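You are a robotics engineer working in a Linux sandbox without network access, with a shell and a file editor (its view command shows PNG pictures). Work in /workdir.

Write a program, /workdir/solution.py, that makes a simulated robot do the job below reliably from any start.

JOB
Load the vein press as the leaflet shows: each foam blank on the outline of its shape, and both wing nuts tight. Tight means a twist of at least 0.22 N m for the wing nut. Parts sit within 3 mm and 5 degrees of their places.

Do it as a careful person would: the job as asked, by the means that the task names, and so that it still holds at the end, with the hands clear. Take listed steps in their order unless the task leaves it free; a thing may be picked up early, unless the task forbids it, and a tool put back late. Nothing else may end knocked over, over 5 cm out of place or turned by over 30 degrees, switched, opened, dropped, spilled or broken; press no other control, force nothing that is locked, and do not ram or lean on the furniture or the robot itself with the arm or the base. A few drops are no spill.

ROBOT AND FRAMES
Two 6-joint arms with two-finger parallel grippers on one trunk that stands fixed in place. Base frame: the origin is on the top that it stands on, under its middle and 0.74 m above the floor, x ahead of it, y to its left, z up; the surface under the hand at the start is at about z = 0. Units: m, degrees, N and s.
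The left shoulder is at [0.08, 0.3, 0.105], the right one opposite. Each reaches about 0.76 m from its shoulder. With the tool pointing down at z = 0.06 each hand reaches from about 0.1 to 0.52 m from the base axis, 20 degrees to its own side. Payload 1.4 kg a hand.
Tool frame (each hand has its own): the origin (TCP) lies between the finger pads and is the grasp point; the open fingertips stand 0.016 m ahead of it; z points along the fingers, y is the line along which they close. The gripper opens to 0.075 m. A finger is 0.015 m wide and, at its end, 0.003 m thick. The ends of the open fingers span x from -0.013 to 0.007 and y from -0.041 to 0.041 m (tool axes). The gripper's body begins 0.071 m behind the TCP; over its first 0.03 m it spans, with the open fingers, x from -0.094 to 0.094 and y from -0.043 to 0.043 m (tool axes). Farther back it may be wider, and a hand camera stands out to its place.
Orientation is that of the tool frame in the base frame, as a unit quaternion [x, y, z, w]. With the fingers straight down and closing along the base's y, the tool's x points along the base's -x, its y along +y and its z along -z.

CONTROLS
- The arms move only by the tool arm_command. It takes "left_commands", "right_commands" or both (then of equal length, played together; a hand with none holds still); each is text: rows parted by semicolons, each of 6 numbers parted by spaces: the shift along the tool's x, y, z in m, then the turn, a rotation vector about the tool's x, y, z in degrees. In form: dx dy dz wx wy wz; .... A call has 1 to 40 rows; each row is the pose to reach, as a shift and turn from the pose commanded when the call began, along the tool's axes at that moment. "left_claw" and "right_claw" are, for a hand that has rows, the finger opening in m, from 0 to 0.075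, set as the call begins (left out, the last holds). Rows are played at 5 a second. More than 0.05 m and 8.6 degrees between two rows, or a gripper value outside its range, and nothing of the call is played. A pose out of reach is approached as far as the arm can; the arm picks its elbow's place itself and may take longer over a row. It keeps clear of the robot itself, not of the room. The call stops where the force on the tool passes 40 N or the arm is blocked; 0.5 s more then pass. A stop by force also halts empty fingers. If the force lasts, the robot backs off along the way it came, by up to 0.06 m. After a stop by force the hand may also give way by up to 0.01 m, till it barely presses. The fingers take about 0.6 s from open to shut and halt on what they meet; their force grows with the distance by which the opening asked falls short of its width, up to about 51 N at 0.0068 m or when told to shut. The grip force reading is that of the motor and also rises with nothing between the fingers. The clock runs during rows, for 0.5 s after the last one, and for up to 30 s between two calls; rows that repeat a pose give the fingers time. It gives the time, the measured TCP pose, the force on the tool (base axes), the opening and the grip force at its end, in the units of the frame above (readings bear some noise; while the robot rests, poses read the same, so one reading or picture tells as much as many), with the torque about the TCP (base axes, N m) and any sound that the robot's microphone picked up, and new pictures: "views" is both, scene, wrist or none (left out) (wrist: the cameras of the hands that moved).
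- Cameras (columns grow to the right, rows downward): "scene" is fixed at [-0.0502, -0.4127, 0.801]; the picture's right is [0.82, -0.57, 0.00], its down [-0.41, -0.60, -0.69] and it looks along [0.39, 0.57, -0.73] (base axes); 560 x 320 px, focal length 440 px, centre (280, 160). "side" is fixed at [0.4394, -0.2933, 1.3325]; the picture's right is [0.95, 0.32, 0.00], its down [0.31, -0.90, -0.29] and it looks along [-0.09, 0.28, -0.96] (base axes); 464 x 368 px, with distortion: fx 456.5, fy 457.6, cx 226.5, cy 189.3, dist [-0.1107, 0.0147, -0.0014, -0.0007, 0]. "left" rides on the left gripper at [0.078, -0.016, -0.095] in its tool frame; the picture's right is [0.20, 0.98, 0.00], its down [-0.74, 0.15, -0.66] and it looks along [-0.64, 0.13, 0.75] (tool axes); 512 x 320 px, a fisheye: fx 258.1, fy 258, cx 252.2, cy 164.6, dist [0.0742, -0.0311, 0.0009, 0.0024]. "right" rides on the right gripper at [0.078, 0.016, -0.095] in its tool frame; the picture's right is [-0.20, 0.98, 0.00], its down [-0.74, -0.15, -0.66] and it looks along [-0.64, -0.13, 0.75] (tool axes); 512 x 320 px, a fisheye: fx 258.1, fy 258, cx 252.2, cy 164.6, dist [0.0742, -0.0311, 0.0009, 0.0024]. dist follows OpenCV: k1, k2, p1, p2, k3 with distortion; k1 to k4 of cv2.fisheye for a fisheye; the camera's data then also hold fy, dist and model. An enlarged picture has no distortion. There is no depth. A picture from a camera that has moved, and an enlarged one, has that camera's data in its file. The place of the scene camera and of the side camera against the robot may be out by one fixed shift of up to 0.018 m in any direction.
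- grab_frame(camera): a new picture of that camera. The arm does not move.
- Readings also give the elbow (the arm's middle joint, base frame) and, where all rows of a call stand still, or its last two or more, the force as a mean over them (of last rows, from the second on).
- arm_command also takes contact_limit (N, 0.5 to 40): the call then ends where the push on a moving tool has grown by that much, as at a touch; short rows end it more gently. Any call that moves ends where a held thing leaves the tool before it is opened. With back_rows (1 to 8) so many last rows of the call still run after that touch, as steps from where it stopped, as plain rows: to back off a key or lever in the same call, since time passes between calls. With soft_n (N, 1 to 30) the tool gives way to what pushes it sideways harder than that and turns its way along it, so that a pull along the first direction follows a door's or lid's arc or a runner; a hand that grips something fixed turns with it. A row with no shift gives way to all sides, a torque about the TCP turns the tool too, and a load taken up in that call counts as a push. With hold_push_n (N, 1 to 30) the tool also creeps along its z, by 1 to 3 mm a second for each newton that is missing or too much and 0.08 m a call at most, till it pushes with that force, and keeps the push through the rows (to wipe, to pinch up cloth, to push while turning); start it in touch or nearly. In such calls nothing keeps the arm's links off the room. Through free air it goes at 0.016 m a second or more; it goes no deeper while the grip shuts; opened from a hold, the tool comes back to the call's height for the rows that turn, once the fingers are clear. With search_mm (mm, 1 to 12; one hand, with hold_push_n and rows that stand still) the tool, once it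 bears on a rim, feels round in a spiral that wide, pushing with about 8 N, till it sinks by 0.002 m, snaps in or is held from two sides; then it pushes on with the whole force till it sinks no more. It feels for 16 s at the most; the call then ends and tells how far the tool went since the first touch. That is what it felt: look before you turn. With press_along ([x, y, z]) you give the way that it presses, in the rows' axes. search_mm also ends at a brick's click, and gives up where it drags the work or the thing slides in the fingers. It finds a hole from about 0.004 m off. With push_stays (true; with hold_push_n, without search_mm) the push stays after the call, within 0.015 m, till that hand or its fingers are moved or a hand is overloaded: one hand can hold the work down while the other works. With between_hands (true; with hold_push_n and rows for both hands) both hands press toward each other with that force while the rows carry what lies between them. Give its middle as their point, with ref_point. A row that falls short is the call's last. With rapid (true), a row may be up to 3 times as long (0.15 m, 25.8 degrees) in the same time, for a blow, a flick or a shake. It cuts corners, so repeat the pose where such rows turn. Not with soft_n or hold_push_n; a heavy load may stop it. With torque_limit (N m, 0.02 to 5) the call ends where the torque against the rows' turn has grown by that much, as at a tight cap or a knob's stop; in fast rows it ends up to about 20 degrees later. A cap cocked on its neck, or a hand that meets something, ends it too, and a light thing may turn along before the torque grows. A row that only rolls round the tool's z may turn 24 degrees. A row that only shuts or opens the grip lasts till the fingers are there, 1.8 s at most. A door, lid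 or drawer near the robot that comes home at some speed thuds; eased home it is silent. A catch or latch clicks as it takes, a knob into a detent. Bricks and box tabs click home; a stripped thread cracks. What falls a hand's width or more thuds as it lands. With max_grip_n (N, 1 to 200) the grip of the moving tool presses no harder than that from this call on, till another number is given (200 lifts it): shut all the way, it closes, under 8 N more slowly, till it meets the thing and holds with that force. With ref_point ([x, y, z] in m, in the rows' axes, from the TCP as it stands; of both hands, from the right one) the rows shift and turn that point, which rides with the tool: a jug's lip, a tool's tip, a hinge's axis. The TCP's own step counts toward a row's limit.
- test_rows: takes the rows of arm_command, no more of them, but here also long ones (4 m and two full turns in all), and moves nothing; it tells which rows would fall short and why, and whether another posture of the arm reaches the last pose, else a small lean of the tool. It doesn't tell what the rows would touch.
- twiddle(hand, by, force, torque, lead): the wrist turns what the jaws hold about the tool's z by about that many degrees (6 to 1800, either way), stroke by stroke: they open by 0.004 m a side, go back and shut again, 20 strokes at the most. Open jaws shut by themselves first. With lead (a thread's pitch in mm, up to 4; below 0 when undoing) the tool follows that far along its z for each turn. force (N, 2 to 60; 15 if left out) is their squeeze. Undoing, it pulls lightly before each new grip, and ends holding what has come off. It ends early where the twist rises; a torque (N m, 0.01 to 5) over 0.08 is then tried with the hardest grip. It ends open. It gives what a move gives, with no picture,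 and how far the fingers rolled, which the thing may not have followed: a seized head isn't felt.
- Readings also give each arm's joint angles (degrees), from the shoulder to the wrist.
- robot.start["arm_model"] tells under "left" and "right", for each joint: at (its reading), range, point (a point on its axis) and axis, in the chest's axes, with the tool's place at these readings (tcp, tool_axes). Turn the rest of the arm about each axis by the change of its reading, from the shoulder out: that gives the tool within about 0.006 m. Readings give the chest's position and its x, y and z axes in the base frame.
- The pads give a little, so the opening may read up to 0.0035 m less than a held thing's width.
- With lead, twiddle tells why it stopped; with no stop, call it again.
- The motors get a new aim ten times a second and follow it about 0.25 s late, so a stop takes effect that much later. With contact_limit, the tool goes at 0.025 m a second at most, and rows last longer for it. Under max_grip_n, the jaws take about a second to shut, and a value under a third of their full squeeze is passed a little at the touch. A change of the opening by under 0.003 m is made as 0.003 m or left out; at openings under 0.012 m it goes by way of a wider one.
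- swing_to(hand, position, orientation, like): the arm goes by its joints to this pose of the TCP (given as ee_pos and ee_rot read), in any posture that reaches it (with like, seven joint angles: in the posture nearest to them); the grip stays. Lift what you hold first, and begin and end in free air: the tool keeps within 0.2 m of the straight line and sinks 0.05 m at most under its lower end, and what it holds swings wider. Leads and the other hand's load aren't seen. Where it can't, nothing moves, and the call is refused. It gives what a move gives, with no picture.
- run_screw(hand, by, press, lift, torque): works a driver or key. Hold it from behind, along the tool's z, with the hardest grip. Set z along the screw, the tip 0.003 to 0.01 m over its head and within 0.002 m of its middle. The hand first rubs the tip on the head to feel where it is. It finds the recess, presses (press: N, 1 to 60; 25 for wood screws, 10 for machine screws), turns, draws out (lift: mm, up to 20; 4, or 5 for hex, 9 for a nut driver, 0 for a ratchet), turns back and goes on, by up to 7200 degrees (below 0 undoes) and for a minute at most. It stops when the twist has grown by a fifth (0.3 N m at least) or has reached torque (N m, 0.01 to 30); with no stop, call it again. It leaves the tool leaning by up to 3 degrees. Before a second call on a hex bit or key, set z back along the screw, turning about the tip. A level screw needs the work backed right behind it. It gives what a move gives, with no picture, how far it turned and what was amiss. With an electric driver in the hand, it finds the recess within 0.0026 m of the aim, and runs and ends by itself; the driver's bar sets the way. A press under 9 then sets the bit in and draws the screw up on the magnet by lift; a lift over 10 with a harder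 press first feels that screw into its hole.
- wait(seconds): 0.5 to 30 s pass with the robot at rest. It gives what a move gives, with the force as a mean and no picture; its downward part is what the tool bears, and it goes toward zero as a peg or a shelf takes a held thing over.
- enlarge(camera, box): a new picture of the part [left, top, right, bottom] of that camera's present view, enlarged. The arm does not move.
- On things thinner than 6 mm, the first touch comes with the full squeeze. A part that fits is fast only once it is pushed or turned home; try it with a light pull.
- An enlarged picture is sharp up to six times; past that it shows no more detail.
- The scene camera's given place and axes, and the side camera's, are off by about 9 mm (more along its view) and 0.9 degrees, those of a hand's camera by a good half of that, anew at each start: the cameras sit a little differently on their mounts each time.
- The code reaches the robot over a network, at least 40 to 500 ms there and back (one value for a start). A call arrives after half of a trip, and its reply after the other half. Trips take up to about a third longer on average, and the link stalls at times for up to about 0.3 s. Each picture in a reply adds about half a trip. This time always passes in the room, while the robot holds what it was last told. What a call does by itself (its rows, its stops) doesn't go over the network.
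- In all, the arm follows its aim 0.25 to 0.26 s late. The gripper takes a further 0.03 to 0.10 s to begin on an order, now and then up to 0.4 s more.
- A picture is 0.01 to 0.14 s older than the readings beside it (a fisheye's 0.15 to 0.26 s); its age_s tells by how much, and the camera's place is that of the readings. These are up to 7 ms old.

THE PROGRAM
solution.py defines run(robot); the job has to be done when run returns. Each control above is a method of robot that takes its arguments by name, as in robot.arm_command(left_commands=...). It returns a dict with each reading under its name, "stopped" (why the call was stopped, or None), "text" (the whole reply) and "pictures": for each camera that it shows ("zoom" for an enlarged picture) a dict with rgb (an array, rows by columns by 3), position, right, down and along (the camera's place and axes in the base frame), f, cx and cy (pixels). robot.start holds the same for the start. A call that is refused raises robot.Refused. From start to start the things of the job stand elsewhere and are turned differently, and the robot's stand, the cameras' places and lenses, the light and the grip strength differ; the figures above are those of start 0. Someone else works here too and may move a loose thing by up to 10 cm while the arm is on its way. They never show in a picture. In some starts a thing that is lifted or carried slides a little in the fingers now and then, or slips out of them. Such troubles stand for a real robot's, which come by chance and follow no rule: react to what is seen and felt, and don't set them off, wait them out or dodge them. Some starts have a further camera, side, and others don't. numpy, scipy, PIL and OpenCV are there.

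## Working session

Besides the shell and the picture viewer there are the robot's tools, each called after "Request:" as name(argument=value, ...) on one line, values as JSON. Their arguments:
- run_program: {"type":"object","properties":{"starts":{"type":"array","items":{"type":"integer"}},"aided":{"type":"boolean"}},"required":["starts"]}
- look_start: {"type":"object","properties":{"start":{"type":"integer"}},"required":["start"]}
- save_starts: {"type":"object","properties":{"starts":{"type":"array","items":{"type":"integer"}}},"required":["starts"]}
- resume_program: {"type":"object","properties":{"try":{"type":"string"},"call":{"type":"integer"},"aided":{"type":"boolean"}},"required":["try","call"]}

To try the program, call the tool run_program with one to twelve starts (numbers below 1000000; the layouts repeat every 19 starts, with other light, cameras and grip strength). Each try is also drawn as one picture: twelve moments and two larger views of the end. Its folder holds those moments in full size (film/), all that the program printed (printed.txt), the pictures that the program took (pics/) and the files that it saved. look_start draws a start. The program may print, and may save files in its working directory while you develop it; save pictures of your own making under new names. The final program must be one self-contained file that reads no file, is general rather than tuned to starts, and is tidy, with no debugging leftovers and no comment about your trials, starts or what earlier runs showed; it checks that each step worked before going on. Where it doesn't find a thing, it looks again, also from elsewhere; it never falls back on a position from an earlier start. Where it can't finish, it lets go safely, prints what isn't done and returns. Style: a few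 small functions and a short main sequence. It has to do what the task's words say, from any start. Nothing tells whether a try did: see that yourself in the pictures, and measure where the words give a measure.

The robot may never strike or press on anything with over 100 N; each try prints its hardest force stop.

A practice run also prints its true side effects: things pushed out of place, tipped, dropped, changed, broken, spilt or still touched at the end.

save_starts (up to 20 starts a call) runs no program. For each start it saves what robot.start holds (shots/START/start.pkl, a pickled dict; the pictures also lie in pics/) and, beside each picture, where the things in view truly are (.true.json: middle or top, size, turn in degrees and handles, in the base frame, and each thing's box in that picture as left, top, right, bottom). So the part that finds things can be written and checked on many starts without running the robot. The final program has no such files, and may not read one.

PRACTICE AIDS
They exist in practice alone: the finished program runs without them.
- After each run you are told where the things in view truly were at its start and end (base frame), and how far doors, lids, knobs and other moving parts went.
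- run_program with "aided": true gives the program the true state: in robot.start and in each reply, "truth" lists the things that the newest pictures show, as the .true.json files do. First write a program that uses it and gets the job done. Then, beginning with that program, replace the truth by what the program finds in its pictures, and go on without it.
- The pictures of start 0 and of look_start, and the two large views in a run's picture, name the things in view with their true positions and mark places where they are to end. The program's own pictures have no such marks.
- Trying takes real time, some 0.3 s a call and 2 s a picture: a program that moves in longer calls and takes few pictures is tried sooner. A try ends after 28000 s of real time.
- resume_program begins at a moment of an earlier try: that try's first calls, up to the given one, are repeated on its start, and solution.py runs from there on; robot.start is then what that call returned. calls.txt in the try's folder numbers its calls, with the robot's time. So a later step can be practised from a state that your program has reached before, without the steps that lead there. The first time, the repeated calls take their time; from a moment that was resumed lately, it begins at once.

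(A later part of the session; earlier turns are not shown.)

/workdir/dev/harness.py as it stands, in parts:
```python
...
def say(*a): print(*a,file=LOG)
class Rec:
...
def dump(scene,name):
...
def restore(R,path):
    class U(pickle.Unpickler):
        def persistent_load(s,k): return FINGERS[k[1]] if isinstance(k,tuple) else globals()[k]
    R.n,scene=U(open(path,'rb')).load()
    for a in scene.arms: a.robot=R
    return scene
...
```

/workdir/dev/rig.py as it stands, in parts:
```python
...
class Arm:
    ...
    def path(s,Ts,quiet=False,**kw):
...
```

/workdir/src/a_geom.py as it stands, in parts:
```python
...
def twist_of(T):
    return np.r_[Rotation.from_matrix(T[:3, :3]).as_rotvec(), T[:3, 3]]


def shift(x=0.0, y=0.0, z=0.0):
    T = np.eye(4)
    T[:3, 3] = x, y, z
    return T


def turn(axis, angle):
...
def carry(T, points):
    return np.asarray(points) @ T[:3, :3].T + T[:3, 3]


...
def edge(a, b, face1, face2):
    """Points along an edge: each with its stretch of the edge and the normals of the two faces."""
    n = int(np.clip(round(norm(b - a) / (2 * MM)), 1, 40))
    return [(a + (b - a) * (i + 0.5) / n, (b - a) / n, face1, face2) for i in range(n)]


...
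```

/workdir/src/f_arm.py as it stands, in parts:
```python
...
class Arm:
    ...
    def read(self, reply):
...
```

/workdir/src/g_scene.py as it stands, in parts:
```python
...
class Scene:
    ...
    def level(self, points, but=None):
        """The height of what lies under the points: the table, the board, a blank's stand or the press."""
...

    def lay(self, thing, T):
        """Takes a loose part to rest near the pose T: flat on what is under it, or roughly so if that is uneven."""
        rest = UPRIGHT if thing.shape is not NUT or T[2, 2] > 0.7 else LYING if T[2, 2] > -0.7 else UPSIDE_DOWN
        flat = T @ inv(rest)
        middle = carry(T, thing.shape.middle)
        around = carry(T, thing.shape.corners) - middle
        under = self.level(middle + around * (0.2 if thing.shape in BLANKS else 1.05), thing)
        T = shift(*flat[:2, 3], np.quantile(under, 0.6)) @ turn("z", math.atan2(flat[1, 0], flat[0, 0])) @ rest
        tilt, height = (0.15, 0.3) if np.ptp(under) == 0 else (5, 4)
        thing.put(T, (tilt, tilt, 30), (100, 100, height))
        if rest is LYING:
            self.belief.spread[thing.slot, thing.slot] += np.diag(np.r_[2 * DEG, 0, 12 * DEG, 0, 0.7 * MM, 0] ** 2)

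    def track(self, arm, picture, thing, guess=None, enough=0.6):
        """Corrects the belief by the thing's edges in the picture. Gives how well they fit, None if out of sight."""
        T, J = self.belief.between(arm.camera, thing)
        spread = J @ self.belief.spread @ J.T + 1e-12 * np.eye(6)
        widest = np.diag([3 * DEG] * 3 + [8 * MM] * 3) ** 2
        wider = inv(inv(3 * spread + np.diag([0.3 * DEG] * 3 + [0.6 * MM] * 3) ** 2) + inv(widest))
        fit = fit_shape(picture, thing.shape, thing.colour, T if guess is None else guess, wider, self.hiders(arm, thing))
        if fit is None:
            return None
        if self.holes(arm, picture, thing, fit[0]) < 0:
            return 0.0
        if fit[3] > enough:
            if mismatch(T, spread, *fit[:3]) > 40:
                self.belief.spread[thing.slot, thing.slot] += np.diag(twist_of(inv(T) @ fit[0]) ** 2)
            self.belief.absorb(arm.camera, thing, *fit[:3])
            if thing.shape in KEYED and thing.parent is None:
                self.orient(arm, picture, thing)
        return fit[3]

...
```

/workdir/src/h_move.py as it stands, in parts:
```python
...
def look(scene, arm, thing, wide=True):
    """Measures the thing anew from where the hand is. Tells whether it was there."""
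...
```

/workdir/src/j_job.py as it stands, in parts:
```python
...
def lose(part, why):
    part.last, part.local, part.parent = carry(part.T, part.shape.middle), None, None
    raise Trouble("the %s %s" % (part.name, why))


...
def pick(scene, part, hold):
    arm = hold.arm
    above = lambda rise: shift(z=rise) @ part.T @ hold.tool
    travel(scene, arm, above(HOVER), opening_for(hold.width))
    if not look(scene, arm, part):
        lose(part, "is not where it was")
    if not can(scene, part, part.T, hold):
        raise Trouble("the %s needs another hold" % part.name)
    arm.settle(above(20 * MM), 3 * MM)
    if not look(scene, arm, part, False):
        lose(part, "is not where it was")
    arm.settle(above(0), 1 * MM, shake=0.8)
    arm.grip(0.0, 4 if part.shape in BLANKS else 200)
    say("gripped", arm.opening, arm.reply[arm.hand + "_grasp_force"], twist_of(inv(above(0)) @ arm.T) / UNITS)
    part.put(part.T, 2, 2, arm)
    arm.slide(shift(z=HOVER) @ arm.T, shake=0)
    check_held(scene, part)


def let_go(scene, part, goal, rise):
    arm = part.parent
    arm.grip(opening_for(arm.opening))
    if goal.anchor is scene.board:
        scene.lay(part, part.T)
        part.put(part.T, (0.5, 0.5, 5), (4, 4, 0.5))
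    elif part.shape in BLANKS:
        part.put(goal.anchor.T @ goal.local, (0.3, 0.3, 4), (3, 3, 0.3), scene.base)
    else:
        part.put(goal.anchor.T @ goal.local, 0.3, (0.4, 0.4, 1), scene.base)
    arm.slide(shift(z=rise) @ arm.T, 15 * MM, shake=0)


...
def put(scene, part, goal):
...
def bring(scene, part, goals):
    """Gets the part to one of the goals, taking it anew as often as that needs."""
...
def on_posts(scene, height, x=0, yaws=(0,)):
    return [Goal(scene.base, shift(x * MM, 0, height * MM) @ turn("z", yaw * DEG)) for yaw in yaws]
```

```bash
cd /workdir; python3 - <<'E'
s=open('src/g_scene.py').read()
a=s.index('    def lay('); b=s.index('    def track(')
s=s[:a]+'''    def lay(self, thing, T):
        """Takes a loose part to rest near the pose T: flat on what is under it, unless it lies across an edge."""
        rest = UPRIGHT if thing.shape is not NUT or T[2, 2] > 0.7 else LYING if T[2, 2] > -0.7 else UPSIDE_DOWN
        middle = carry(T, thing.shape.middle)
        around = carry(T, thing.shape.corners) - middle
        core, whole = self.level(middle + 0.15 * around, thing), self.level(middle + around, thing)
        if core.min() < whole.max():
            return thing.put(T, (6, 6, 30), (100, 100, 5))
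        flat = T @ inv(rest)
        roll = turn("z", math.atan2(T[2, 0], abs(T[2, 1])) * np.sign(T[2, 1])) if rest is LYING else np.eye(4)
        flat = shift(*flat[:2, 3], core.min()) @ turn("z", math.atan2(flat[1, 0], flat[0, 0]))
        thing.put(flat @ rest @ roll, (0.15, 0.15, 30), (100, 100, 0.3))
        if rest is LYING:
            self.belief.spread[thing.slot, thing.slot] += np.diag(np.r_[2 * DEG, 0, 12 * DEG, 0, 0.5 * MM, 0] ** 2)

'''+s[b:]
s=s.replace('''        flat = T @ inv(rest)
        roll = turn("z", math.atan2(T[2, 0], abs(T[2, 1])) * np.sign(T[2, 1])) if rest is LYING else np.eye(4)
''','''        if rest is LYING and T[2, 1] < 0:
            T = T @ turn("z", math.pi)
        roll = turn("z", math.atan2(T[2, 0], T[2, 1])) if rest is LYING else np.eye(4)
        flat = T @ inv(rest @ roll)
''')
open('src/g_scene.py','w').write(s)
s=open('src/j_job.py').read()
s=s.replace('''    if not look(scene, arm, part):
        lose(part, "is not where it was")
    if not can(scene, part, part.T, hold):
''','''    scene.lay(part, part.T)
    if not look(scene, arm, part):
        lose(part, "is not where it was")
    if norm(twist_of(inv(arm.T) @ above(HOVER))[:3]) > 15 * DEG or not can(scene, part, part.T, hold):
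''')
open('src/j_job.py','w').write(s)
E
cat > solution.py <<'E'
import sys; sys.path.insert(0,'/workdir/dev')
from harness import *
def run(robot):
    R=Rec(robot); scene=restore(R,'/workdir/runs/013_start19/teal.pkl')
    try:
        scene.teal.local=shift(z=14*MM); scene.lay(scene.cream,scene.cream.T)
        bring(scene,scene.leaf,[Goal(scene.teal,shift(z=14*MM))]); dump(scene,'leaf')
        bring(scene,scene.cream,on_posts(scene,31)); dump(scene,'cream')
        bring(scene,scene.petal,[Goal(scene.cream,shift(z=14*MM))]); dump(scene,'petal')
        bring(scene,scene.blue,on_posts(scene,48)); dump(scene,'blue')
        bring(scene,scene.bar,on_posts(scene,62,0,(0,180))); dump(scene,'bar')
        for w,x in zip(sorted(scene.washers,key=lambda w:-w.T[1,3]),POSTS): bring(scene,w,on_posts(scene,76,x,range(0,360,20))); dump(scene,'washer%d'%x)
    except Exception: say(traceback.format_exc())
E
```

```text
(no output)
```

Request:
resume_program(try="013_start19", call=67, aided=true)

```text
start 19: the program ran to its end; ended at 728 s after 276 calls; force stops 0; side effects: none; picture: runs/016_start19/film.png
truly, at the start (base frame, m): press base middle [0.33, 0.1, 0.056], turned -90.0 degrees; teal mould middle [0.355, 0.315, 0.016], turned -90.0 degrees; foam leaf blank middle [0.363, -0.071, 0.019], turned -90.0 degrees; cream mould middle [0.45, 0.315, 0.016], turned -90.0 degrees; foam petal blank middle [0.275, -0.07, 0.019], turned -90.0 degrees; blue mould middle [0.216, 0.399, 0.016], turned 117.0 degrees; clamp bar middle [0.455, 0.1, 0.016], turned -90.0 degrees; thick washer middle [0.418, -0.064, 0.014], turned -152.0 degrees; thick washer middle [0.43, -0.016, 0.014], turned -139.0 degrees; wing nut middle [0.351, -0.188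, 0.018], turned 83.0 degrees; wing nut middle [0.192, 0.04, 0.008], turned 115.0 degrees; red plug middle [0.376, -0.409, 0.007], turned -90.0 degrees; red plug middle [0.376, -0.481, 0.007], turned -90.0 degrees; press work board middle [0.35, 0.1, 0.009], turned -90.0 degrees; red lead middle [0.267, -0.445, 0.003]; vein press leaflet middle [0.605, 0.137, 0.133], turned -90.0 degrees
truly, at the end (base frame, m): press base middle [0.33, 0.1, 0.056], turned -90.0 degrees; teal mould middle [0.33, 0.1, 0.03], turned -90.0 degrees; foam leaf blank middle [0.328, 0.099, 0.039], turned -90.0 degrees; cream mould middle [0.33, 0.101, 0.047], turned -90.0 degrees; foam petal blank middle [0.328, 0.104, 0.055], turned -88.0 degrees; blue mould middle [0.331, 0.099, 0.064], turned -90.0 degrees; clamp bar middle [0.329, 0.099, 0.078], turned -90.0 degrees; thick washer middle [0.331, 0.03, 0.089], turned -161.0 degrees; thick washer middle [0.33, 0.17, 0.089], turned 127.0 degrees; wing nut middle [0.352, -0.186, 0.017], turned 83.0 degrees; wing nut middle [0.192, 0.04, 0.008], turned 115.0 degrees; press work board middle [0.35, 0.1, 0.009], turned -90.0 degrees; red lead middle [0.267, -0.445, 0.003]; red plug middle [0.376, -0.409, 0.007], turned -90.0 degrees; red plug middle [0.376, -0.481, 0.007], turned -90.0 degrees; white plug middle [0.376, -0.558, 0.007], turned -90.0 degrees
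```

```bash
cd /workdir/runs/016*; cut -c1-130 log.txt | grep -v 'zoom.*q\(1\|0.[89]\)' | head -120
```

```text
plan leaf blank left 2.2 [ 17.8 169.1  -1.6  -7.6   0.1  14.5] teal mould
gripped 0.0447 5.8 [-0.4 -0.2 -0.  -1.8  1.1 -1.9]
   #95 REPORT leaf blank believed [ 1.4 -2.2 32.6  0.6  0.3] true [ 2. -2. 32.  0.  0.]
   #97 REPORT leaf blank believed [ 0.1 -1.4 32.4  0.1  0.3] true [ 1. -2. 32.  0.  0.]
placed [ 0.1 -0.4 -0.1 -0.6  0.2  2. ]
== checkpoint leaf call 103 t 233.4
plan cream mould left 0.0 [  0.  180.    0.    1.5   0.   19. ] press base
   #105 l wide cream mould q1.00 moved [ -0.3  -0.8 179.5  -1.7  -0.1  -3.8] err [ 0.2  7.5 -0.1  0.7]
TROUBLE the cream mould needs another hold
== checkpoint trouble107 call 107 t 244.0
plan cream mould left 0.0 [  0.  180.    0.    1.5   0.   19. ] press base
gripped 0.0554 50.5 [ 0.2 -0.1  0.1 -0.8 -0.3 -0.2]
   #126 l wide press base q0.38 moved [-0. -0. -0.  0.  0.  0.] err [0. 0. 0. 0.]
   #127 l zoom press base q0.67 moved [ 0.1 -0.3  0.2 -0.   0.8  0.6] err [-0.  0.  0.  0.]
   #135 REPORT cream mould believed [  0.3   0.1 108.    0.2   0. ] true [  0.   0. 109.   0.   0.]
down 55 [ 0.2  0.1 -0.   0.6  0.3  0.5] [0.0, 0.0, -2.2]
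down 41 [-0.1  0.  -0.   0.3  0.3  0.3] [-0.5, 0.6, -1.3]
down 27 [-0.2 -0.1  0.1  0.7 -0.1 -0.6] [1.8, -0.8, 0.0]
down 13 [-0.2 -0.2  0.3  0.4 -0.  -1.4] [0.4, 1.1, -1.7]
down -1 [-0.3 -0.1 -0.1 -0.3 -0.2 -1.9] [0.5, -1.2, -0.7]
   #141 REPORT cream mould believed [ 0.3 -0.2 38.9  0.1  0.3] true [-1.  0. 40.  0.  1.]
== checkpoint cream call 146 t 328.1
plan petal blank left 1.0 [  0.  170.    0.   13.4   0.   14.5] cream mould
gripped 0.0423 3.6 [ 0.   0.   0.1 -0.   0.4  0.6]
   #156 l wide petal blank q0.54 moved [-0.  0.  0.  0.  0. -0.] err [-3.1 -1.8 -0.3 -1.2]
   #157 l zoom petal blank q0.57 moved [-0.  0.  0.  0.  0. -0.] err [-3.1 -1.8 -0.3 -1.2]
TROUBLE the petal blank has slipped
== checkpoint trouble157 call 157 t 352.2
   #162 l zoom petal blank q0.65 moved [ -2.9  -8.3  -1.    7.1   2.  -10.7] err [  2.1  -8.  -11.   -1.9]
   #166 l zoom petal blank q0.73 moved [-0.9 -2.4 -0.6  0.6  0.6 -2. ] err [  3.8  -6.  -13.9  -2.7]
   #171 REPORT petal blank believed [-0.8 -1.  46.5 -0.1  0.4] true [-5. -3. 58.  2.  8.]
   #173 REPORT petal blank believed [-0.2  0.7 46.1  0.2  0.4] true [-4. -3. 58.  2.  8.]
   #176 l wide petal blank q0.98 moved [-0.2  0.1  1.6 -4.  -3.3 -0.7] err [-0.4 -0.3 -1.1 -0.4]
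placed [ 0.1 -0.1  1.7 -3.8 -2.3  0.2]
== checkpoint petal call 179 t 390.5
plan blue mould left 1.0 [  0.  180.    0.   16.5   0.   19. ] press base
gripped 0.0554 51.3 [ 0.   0.   0.1 -0.2  0.4 -0.3]
   #195 l wide press base q0.47 moved [-0. -0.  0.  0.  0. -0.] err [ 0. -0.  0.  0.]
   #196 l zoom press base q0.59 moved [-0. -0.  0.  0.  0. -0.] err [ 0. -0.  0.  0.]
   #197 l zoom press base q0.51 moved [-0. -0.  0.  0.  0. -0.] err [ 0. -0.  0.  0.]
TROUBLE the press base is not where it was
== checkpoint trouble197 call 197 t 431.7
   #200 l wide press base q0.41 moved [-0. -0.  0.  0.  0.  0.] err [ 0. -0.  0.  0.]
   #201 l zoom press base q0.61 moved [-0.1  0.   0.   0.  -0.7 -0.3] err [0. 0. 0. 0.]
   #202 l zoom press base q0.41 moved [-0.  0.  0.  0.  0. -0.] err [0. 0. 0. 0.]
   #206 REPORT blue mould believed [  0.2  -0.4 106.8   0.1   0.2] true [  1.   0. 107.   0.   0.]
down 38 [-0.1  0.2  0.1  0.2  0.7  0.8] [1.3, -0.6, -0.8]
down 24 [0.1 0.2 0.2 0.1 0.2 1.5] [-0.7, -0.8, -1.0]
down 10 [ 0.1  0.2 -0.1  0.  -0.5 -0.5] [-1.4, 1.6, -2.1]
down -1 [-0.2 -0.1  0.2 -0.3  0.2 -1.1] [-0.7, -0.4, -0.9]
   #211 REPORT blue mould believed [ 0.4  0.3 55.  -0.2  0.3] true [ 1.  1. 55.  0.  1.]
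== checkpoint blue call 216 t 466.4
plan clamp bar left 0.0 [  0.  180.    0.    1.5   0.   19. ] press base
   #218 l wide clamp bar q1.00 moved [-0.6  0.2  0.3 -0.4 -0.5 -4.4] err [ 1.3 -1.6 -0.1  0.1]
gripped 0.0316 51.3 [ 0.1  0.3  0.   1.3 -0.4 -0.2]
   #245 REPORT clamp bar believed [ -1.3   0.5 106.3   0.1   0.1] true [ -1.   0. 108.   0.   1.]
down 24 [ 0.1  0.1  0.   0.2  0.2 -0.2] [-1.7, 0.6, -2.3]
down 10 [-0.1 -0.   0.4 -0.4  0.3 -0.4] [-1.2, 1.1, -2.5]
down -1 [-0.1  0.1  0.1 -0.5 -0.1 -1.2] [0.0, -0.4, -2.9]
   #249 REPORT clamp bar believed [ 0.5 -0.1 69.2 -0.1  0.1] true [ 0. -1. 71.  0.  1.]
== checkpoint bar call 254 t 542.4
plan washer left 1.5 [-28.7 162.7   3.8  -1.6  -0.6  19.3] press base
   #256 l wide washer q0.93 moved [ 0.3  0.3  2.2 -0.9  3.9 -2.9] err [  1.9  -1.2  -1.  -39.7]
gripped 0.0203 51.0 [ 0.1 -0.2 -0.3 -0.5 -0.3 -0.2]
   #270 l zoom press base q0.78 moved [-0.1 -0.1 -0.1  0.6  0.5 -0.9] err [ 0. -0.  0.  0.]
   #274 l zoom press base q0.77 moved [ 0.  -0.   0.1  0.4  0.1 -0.1] err [-0.  0.  0.  0.]
   #281 REPORT washer believed [-70.1  -0.3 105.    0.2   0.1] true [ -71.   -1.  105. -143.    2.]
down 10 [-0.2 -0.2  0.1 -1.1  1.1 -0.5] [0.4, -0.9, 0.5]
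down -1 [-0.3 -0.3  0.2 -1.6  0.4 -0.6] [0.4, 0.1, -0.6]
   #284 REPORT washer believed [-68.9   1.   80.6  -0.1   0.4] true [ -70.    0.   81. -143.    2.]
== checkpoint washer-70 call 288 t 613.1
plan washer left 1.5 [-173.3  -30.5  -22.8   -4.3   -1.6   18.5] press base
   #290 l wide washer q1.00 moved [ 0.  -0.   1.7 -4.   1.9  0.2] err [ -1.4  -2.6  -1.2 -27.2]
gripped 0.0206 51.1 [-0.2  0.2  0.2  0.1  1.1 -0. ]
   #304 l zoom press base q0.73 moved [-0.2  0.2  0.1 -0.5 -0.1 -0.4] err [0. 0. 0. 0.]
   #309 l zoom press base q0.79 moved [-0.1  0.1  0.  -0.8  0.4 -0.3] err [0. 0. 0. 0.]
   #316 REPORT washer believed [ 68.9   0.4 104.2  80.    0.2] true [ 69.   1. 105. -72.   4.]
down 10 [-0.4  0.4  0.1  1.1  0.2 -4.5] [-1.7, 2.9, -0.5]
TROUBLE the washer does not go down
== checkpoint trouble318 call 318 t 677.6
   #322 l zoom press base q0.79 moved [-0.1  0.   0.1 -0.3 -0.1 -0.1] err [0. 0. 0. 0.]
   #329 l zoom press base q0.73 moved [-0.1  0.1  0.1  0.3 -0.8 -0.4] err [0. 0. 0. 0.]
   #336 REPORT washer believed [ 69.9   0.3 106.6  80.1   0.2] true [ 70.   0. 108. -71.   4.]
down 10 [-0.2  0.   0.  -0.4  0.5 -1. ] [-0.2, 1.3, 0.0]
down -1 [-0.3 -0.2  0.  -0.   0.3 -1.9] [0.1, 0.2, -0.6]
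   #339 REPORT washer believed [70.4 -0.4 81.4 79.9  0.4] true [ 70.   0.  83. -71.   4.]
== checkpoint washer70 call 343 t 726.6
```

```bash
cd /workdir; ls; wc -l src/*.py dev/*.py; cat solution.py; ls runs
```

```text
dev
pics
runs
shots
solution.py
src
start0
   137 src/a_geom.py
    68 src/b_parts.py
   135 src/c_see.py
    72 src/d_belief.py
    58 src/e_chain.py
   148 src/f_arm.py
   236 src/g_scene.py
   161 src/h_move.py
   128 src/i_hold.py
   141 src/j_job.py
    51 dev/cal0.py
    24 dev/col1.py
    18 dev/col2.py
    37 dev/err1.py
    66 dev/fing.py
    22 dev/fr1.py
    64 dev/geo1.py
    33 dev/geo2.py
    87 dev/harness.py
    21 dev/hnd.py
    50 dev/kin.py
    19 dev/lib.py
    13 dev/mont.py
    43 dev/off1.py
    31 dev/off2.py
    38 dev/off3.py
    31 dev/off4.py
    32 dev/off5.py
    10 dev/off6.py
    27 dev/outl.py
    16 dev/pegs.py
    39 dev/plans.py
    24 dev/reach.py
    73 dev/rig.py
    43 dev/shp.py
     8 dev/t1.py
   101 dev/vis.py
    17 dev/why.py
  2322 total
import sys; sys.path.insert(0,'/workdir/dev')
from harness import *
def run(robot):
    R=Rec(robot); scene=restore(R,'/workdir/runs/013_start19/teal.pkl')
    try:
        scene.teal.local=shift(z=14*MM); scene.lay(scene.cream,scene.cream.T)
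        bring(scene,scene.leaf,[Goal(scene.teal,shift(z=14*MM))]); dump(scene,'leaf')
        bring(scene,scene.cream,on_posts(scene,31)); dump(scene,'cream')
        bring(scene,scene.petal,[Goal(scene.cream,shift(z=14*MM))]); dump(scene,'petal')
        bring(scene,scene.blue,on_posts(scene,48)); dump(scene,'blue')
        bring(scene,scene.bar,on_posts(scene,62,0,(0,180))); dump(scene,'bar')
        for w,x in zip(sorted(scene.washers,key=lambda w:-w.T[1,3]),POSTS): bring(scene,w,on_posts(scene,76,x,range(0,360,20))); dump(scene,'washer%d'%x)
    except Exception: say(traceback.format_exc())
002_start0
003_start0
004_start0
004_start9
005_start0
006_start0
007_start0
008_start9
009_start0
010_start0
010_start12
010_start13
010_start18
010_start21
010_start24
010_start29
010_start3
010_start7
010_start9
011_start21
012_start21
013_start19
014_start19
015_start19
016_start19
```

```bash
cd /workdir; cat src/a_geom.py src/b_parts.py
```

```text
import itertools
import math
from collections import namedtuple

import cv2
import numpy as np
from scipy.spatial import ConvexHull
from scipy.spatial.transform import Rotation

MM, DEG = 1e-3, math.pi / 180
inv, norm = np.linalg.inv, np.linalg.norm


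# ---------------------------------------------------------------- poses

def pose(twist):
    """The 4 x 4 pose for a rotation vector followed by a position."""
    T = np.eye(4)
    T[:3, :3] = cv2.Rodrigues(np.array(twist[:3], float))[0]
    T[:3, 3] = twist[3:]
    return T


def twist_of(T):
    return np.r_[Rotation.from_matrix(T[:3, :3]).as_rotvec(), T[:3, 3]]


def shift(x=0.0, y=0.0, z=0.0):
    T = np.eye(4)
    T[:3, 3] = x, y, z
    return T


def turn(axis, angle):
    i, j = {"x": (1, 2), "y": (2, 0), "z": (0, 1)}[axis]
    T = np.eye(4)
    T[i, i] = T[j, j] = math.cos(angle)
    T[j, i] = math.sin(angle)
    T[i, j] = -T[j, i]
    return T


def carry(T, points):
    return np.asarray(points) @ T[:3, :3].T + T[:3, 3]


def adjoint(T):
    """Takes a twist in the frame T to the frame in which T is given."""
    A = np.zeros((6, 6))
    A[:3, :3] = A[3:, 3:] = T[:3, :3]
    A[3:, :3] = np.cross(T[:3, 3], T[:3, :3].T).T
    return A


def unit(v):
    return v / (norm(v, axis=-1, keepdims=True) + 1e-12)


DOWN = turn("y", math.pi)


# ---------------------------------------------------------------- shapes

def edge(a, b, face1, face2):
    """Points along an edge: each with its stretch of the edge and the normals of the two faces."""
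    n = int(np.clip(round(norm(b - a) / (2 * MM)), 1, 40))
    return [(a + (b - a) * (i + 0.5) / n, (b - a) / n, face1, face2) for i in range(n)]


def rim(x, y, radius, height):
    """The same for both mouths of a round hole."""
    return [(np.array([x + radius * u, y + radius * v, z]) * MM, np.array([-v, u, 0]) * radius * 0.4 * MM,
             (0, 0, up), (0, 0, up)) for u, v in ring(1, 16) for z, up in ((0, -1), (height, 1))]


class Shape:
    """A union of convex bodies, given by their corners in mm, with round holes (x, y, radius, height)."""

    def __init__(self, *bodies, holes=()):
        planes, edges = [], []
        for corners in bodies:
            hull = ConvexHull(np.asarray(corners, float) * MM)
            planes.append(hull.equations[np.unique(hull.equations.round(5) + 0.0, axis=0, return_index=True)[1]])
            for (i, k), j in np.ndenumerate(hull.neighbors):
                faces = hull.equations[[i, j], :3]
                if i < j and faces[0] @ faces[1] < 0.99999:
                    edges += edge(*hull.points[np.delete(hull.simplices[i], k)], *faces)
        self.planes = np.concatenate(planes)
        self.firsts = np.cumsum([0] + [len(p) for p in planes[:-1]])
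        self.corners = np.concatenate(bodies) * MM
        edges = np.array(edges)
        points = np.r_[self.corners, edges[:, 0]]
        self.cloud = points[np.unique((points / (3 * MM)).round(), axis=0, return_index=True)[1]]
        self.middle = (points.min(0) + points.max(0)) / 2
        self.radius = norm(points - self.middle, axis=1).max()
        aside = (edges[:, 2] - edges[:, 3]) * 0.3 * MM
        bare = np.minimum(self.distance(edges[:, 0] + aside), self.distance(edges[:, 0] - aside)) > -1e-6
        self.edges = np.concatenate([edges[bare]] + [rim(*hole) for hole in holes])

    def top_only(self):
        """The same shape, to be matched by its top face alone."""
        top = self.edges[self.edges[:, 0, 2] > self.corners[:, 2].max() - 1e-6]
        sides = top[:, 2:, 2] < 0.5
        top[:, 2:][sides] = top[:, 2:][sides] * 0.01 - [0, 0, 1]
        self.edges = top
        return self

    def distance(self, points):
        """How far the points are outside, at the least."""
        heights = self.planes[:, :3] @ points.T + self.planes[:, 3:]
        return np.maximum.reduceat(heights, self.firsts).min(0)

    def hides(self, eye, points, grow):
        """Which of the points lie behind the shape, grown by that much."""
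        room = grow - self.planes[:, 3:] - self.planes[:, :3] @ eye[:, None]
        rate = self.planes[:, :3] @ (points - eye).T
        reach = room / np.where(rate == 0, 1e-12, rate)
        enter = np.maximum.reduceat(np.where(rate < 0, reach, 0), self.firsts)
        leave = np.minimum.reduceat(np.where(rate >= 0, reach, 1), self.firsts)
        return (np.maximum(enter, 0) < np.minimum(leave, 1)).any(0)


def ring(radius, n=24, x=0.0, y=0.0):
    angles = np.arange(n) * 2 * math.pi / n
    return np.c_[x + radius * np.cos(angles), y + radius * np.sin(angles)]


def box(xs, ys, zs):
    return np.array(list(itertools.product(xs, ys, zs)), float)


def prism(outline, *heights):
    return np.array([(x, y, z) for x, y in outline for z in heights])


def lathe(*profile, x=0.0, y=0.0, n=24):
    return np.concatenate([prism(ring(radius, n, x, y), z) for radius, z in profile])


# ---------------------------------------------------------------- the parts, in mm, each standing on its z = 0

def blank(*half_widths):
    return Shape(prism([(x, side * y) for x, y in zip(STATIONS, half_widths) for side in (1, -1)], 0, 3))


def slab(length, width, height):
    return box((-length / 2, length / 2), (-width / 2, width / 2), (0, height))


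def finger(side):
    """A finger in the tool's axes, with its pad at y = 0; only its last 50 mm are matched with pictures."""
    cuts = [box((x, 7), (side * inner, side * outer), (z,)) for z, x, inner, outer in (
        (16, -4, 0, 2.8), (2.6, -16.2, 0, 5.2), (-11.2, -28.6, 0.8, 7.6), (-39, -54.1, 2.6, 19.2),
        (-47, -70, 3, 24), (-52, -92, 3, 27), (-66, -92, 3, 27))]
    shape = Shape(*[np.r_[a, b] for a, b in zip(cuts, cuts[1:])])
    shape.edges = shape.edges[shape.edges[:, 0, 2] > -34 * MM]
    return shape


FINGERS = finger(1), finger(-1)
PALM = Shape(box((-96, 13), (-48, 48), (-60, -95)))
WRIST = Shape(box((-96, -12), (-32, 32), (-95, -135)), lathe((85, -135), (85, -205), x=-44, n=8),
              box((-12, 90), (-25, 25), (-111, -129)),
              [(x, y, z) for x, z in ((66, -104), (85, -88), (107, -115), (88, -132)) for y in (-32, 32)])
POSTS, KEY = (-70, 70), (-54, 18)
POST_HOLES = [(x, 0, 4.6, 14) for x in POSTS]
WING = [(7, 2), (19.9, 9), (21.5, 20.2), (20.5, 22.5), (18.2, 24), (14, 24), (11.6, 23), (7, 12.3)]
STATIONS = (-44, -40, -35, -28, -20, -12, -4, 4, 12, 20, 28, 35, 40, 44)

BOARD = Shape(slab(640, 300, 9))
BASE = Shape(slab(190, 80, 12), lathe((3, 10), (3, 54), (1, 57), x=KEY[0], y=KEY[1], n=16),
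             *[lathe((4, 10), (4, 93), (3, 94), x=x, n=16) for x in POSTS])
MOULD = Shape(slab(170, 56, 14), holes=POST_HOLES + [(*KEY, 3.6, 14)])
PALE_MOULD = Shape(slab(170, 56, 14), holes=POST_HOLES + [(*KEY, 3.6, 14)]).top_only()
BAR = Shape(slab(170, 32, 14), holes=POST_HOLES).top_only()
LEAF = blank(1.4, 7.5, 12.1, 16.7, 20, 21.8, 21.9, 20.7, 18.4, 15.3, 11.4, 7.4, 4.3, 1.4)
PETAL = blank(1.4, 3.7, 6.4, 9.9, 13.8, 17.3, 20.4, 22.8, 24, 23.7, 21.4, 17.1, 11.8, 1.4)
WASHER = Shape(lathe((11, 0), (11, 9)), holes=[(0, 0, 4.6, 9)])
NUT = Shape(lathe((8, 0), (8.5, 0.5), (8.5, 12.5), (8, 13)), *[[(s * x, y, z) for x, z in WING for y in (-1.5, 1.5)] for s in (1, -1)])
SLABS, KEYED, BLANKS = (MOULD, PALE_MOULD, BAR), (BASE, MOULD, PALE_MOULD), (LEAF, PETAL)

TABLE = Shape(box((-900, 900), (-900, 900), (-200, 0)))
BACKDROP = Shape([(x, y, z) for x, z in ((4, 0), (135, 280), (300, 280), (300, 0)) for y in (-400, 400)],
                 *[box((-60, 300), (side * 460, side * 900), (0, 270)) for side in (1, -1)])
STANDS = Shape(*[lathe((4, 9), (4, 17), x=x, y=-275, n=8) for x in (-179, -249)],
               *[box((x - 11, x + 11), (-202, -138), (9, 17)) for x in (-135, -225)])
UNSEEN = Shape(box((0, 900), (-900, 900), (0, 125)), box((440, 900), (-900, 900), (0, 280)))
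MAST = Shape(box((-120, 50), (-50, 50), (0, 900)))

BOARD_TOP, STAND_TOP, POST_TOP, HOVER = 9 * MM, 17 * MM, 94 * MM, 45 * MM
UPRIGHT = np.eye(4)
LYING = shift(z=8.5 * MM) @ turn("x", 90 * DEG) @ shift(z=-12 * MM)
UPSIDE_DOWN = shift(z=24 * MM) @ turn("x", math.pi)

# Colours against the board's, as ranges of log(red / green), log(green / blue) and log(brightness).
TAN = (-0.06, 0.07), (-0.09, 0.12), (-1.0, 0.6)
SLATE = (-0.45, -0.17), (-0.65, -0.33), (-1.4, -0.02)
TEAL = (-1.5, -0.35), (-0.5, 0.1), (-1.5, 0.5)
CREAM = (-0.19, -0.03), (-0.25, -0.06), (-0.7, 0.8)
BLUE = (-1.0, -0.2), (-1.4, -0.52), (-1.5, 0.5)
SILVER = (-0.27, -0.09), (-0.5, -0.23), (-0.45, 1.0)
GREEN = (-3.0, -0.6), (0.05, 2.0), (-2.0, 0.3)
RED = (0.7, 3.5), (-1.5, 0.1), (-2.0, 0.3)
BLACK = (-0.35, 0.08), (-0.55, 0.0), (-3.5, -0.62)
GOLD = (-0.15, 0.6), (0.15, 3.0), (-2.0, 0.8)
```

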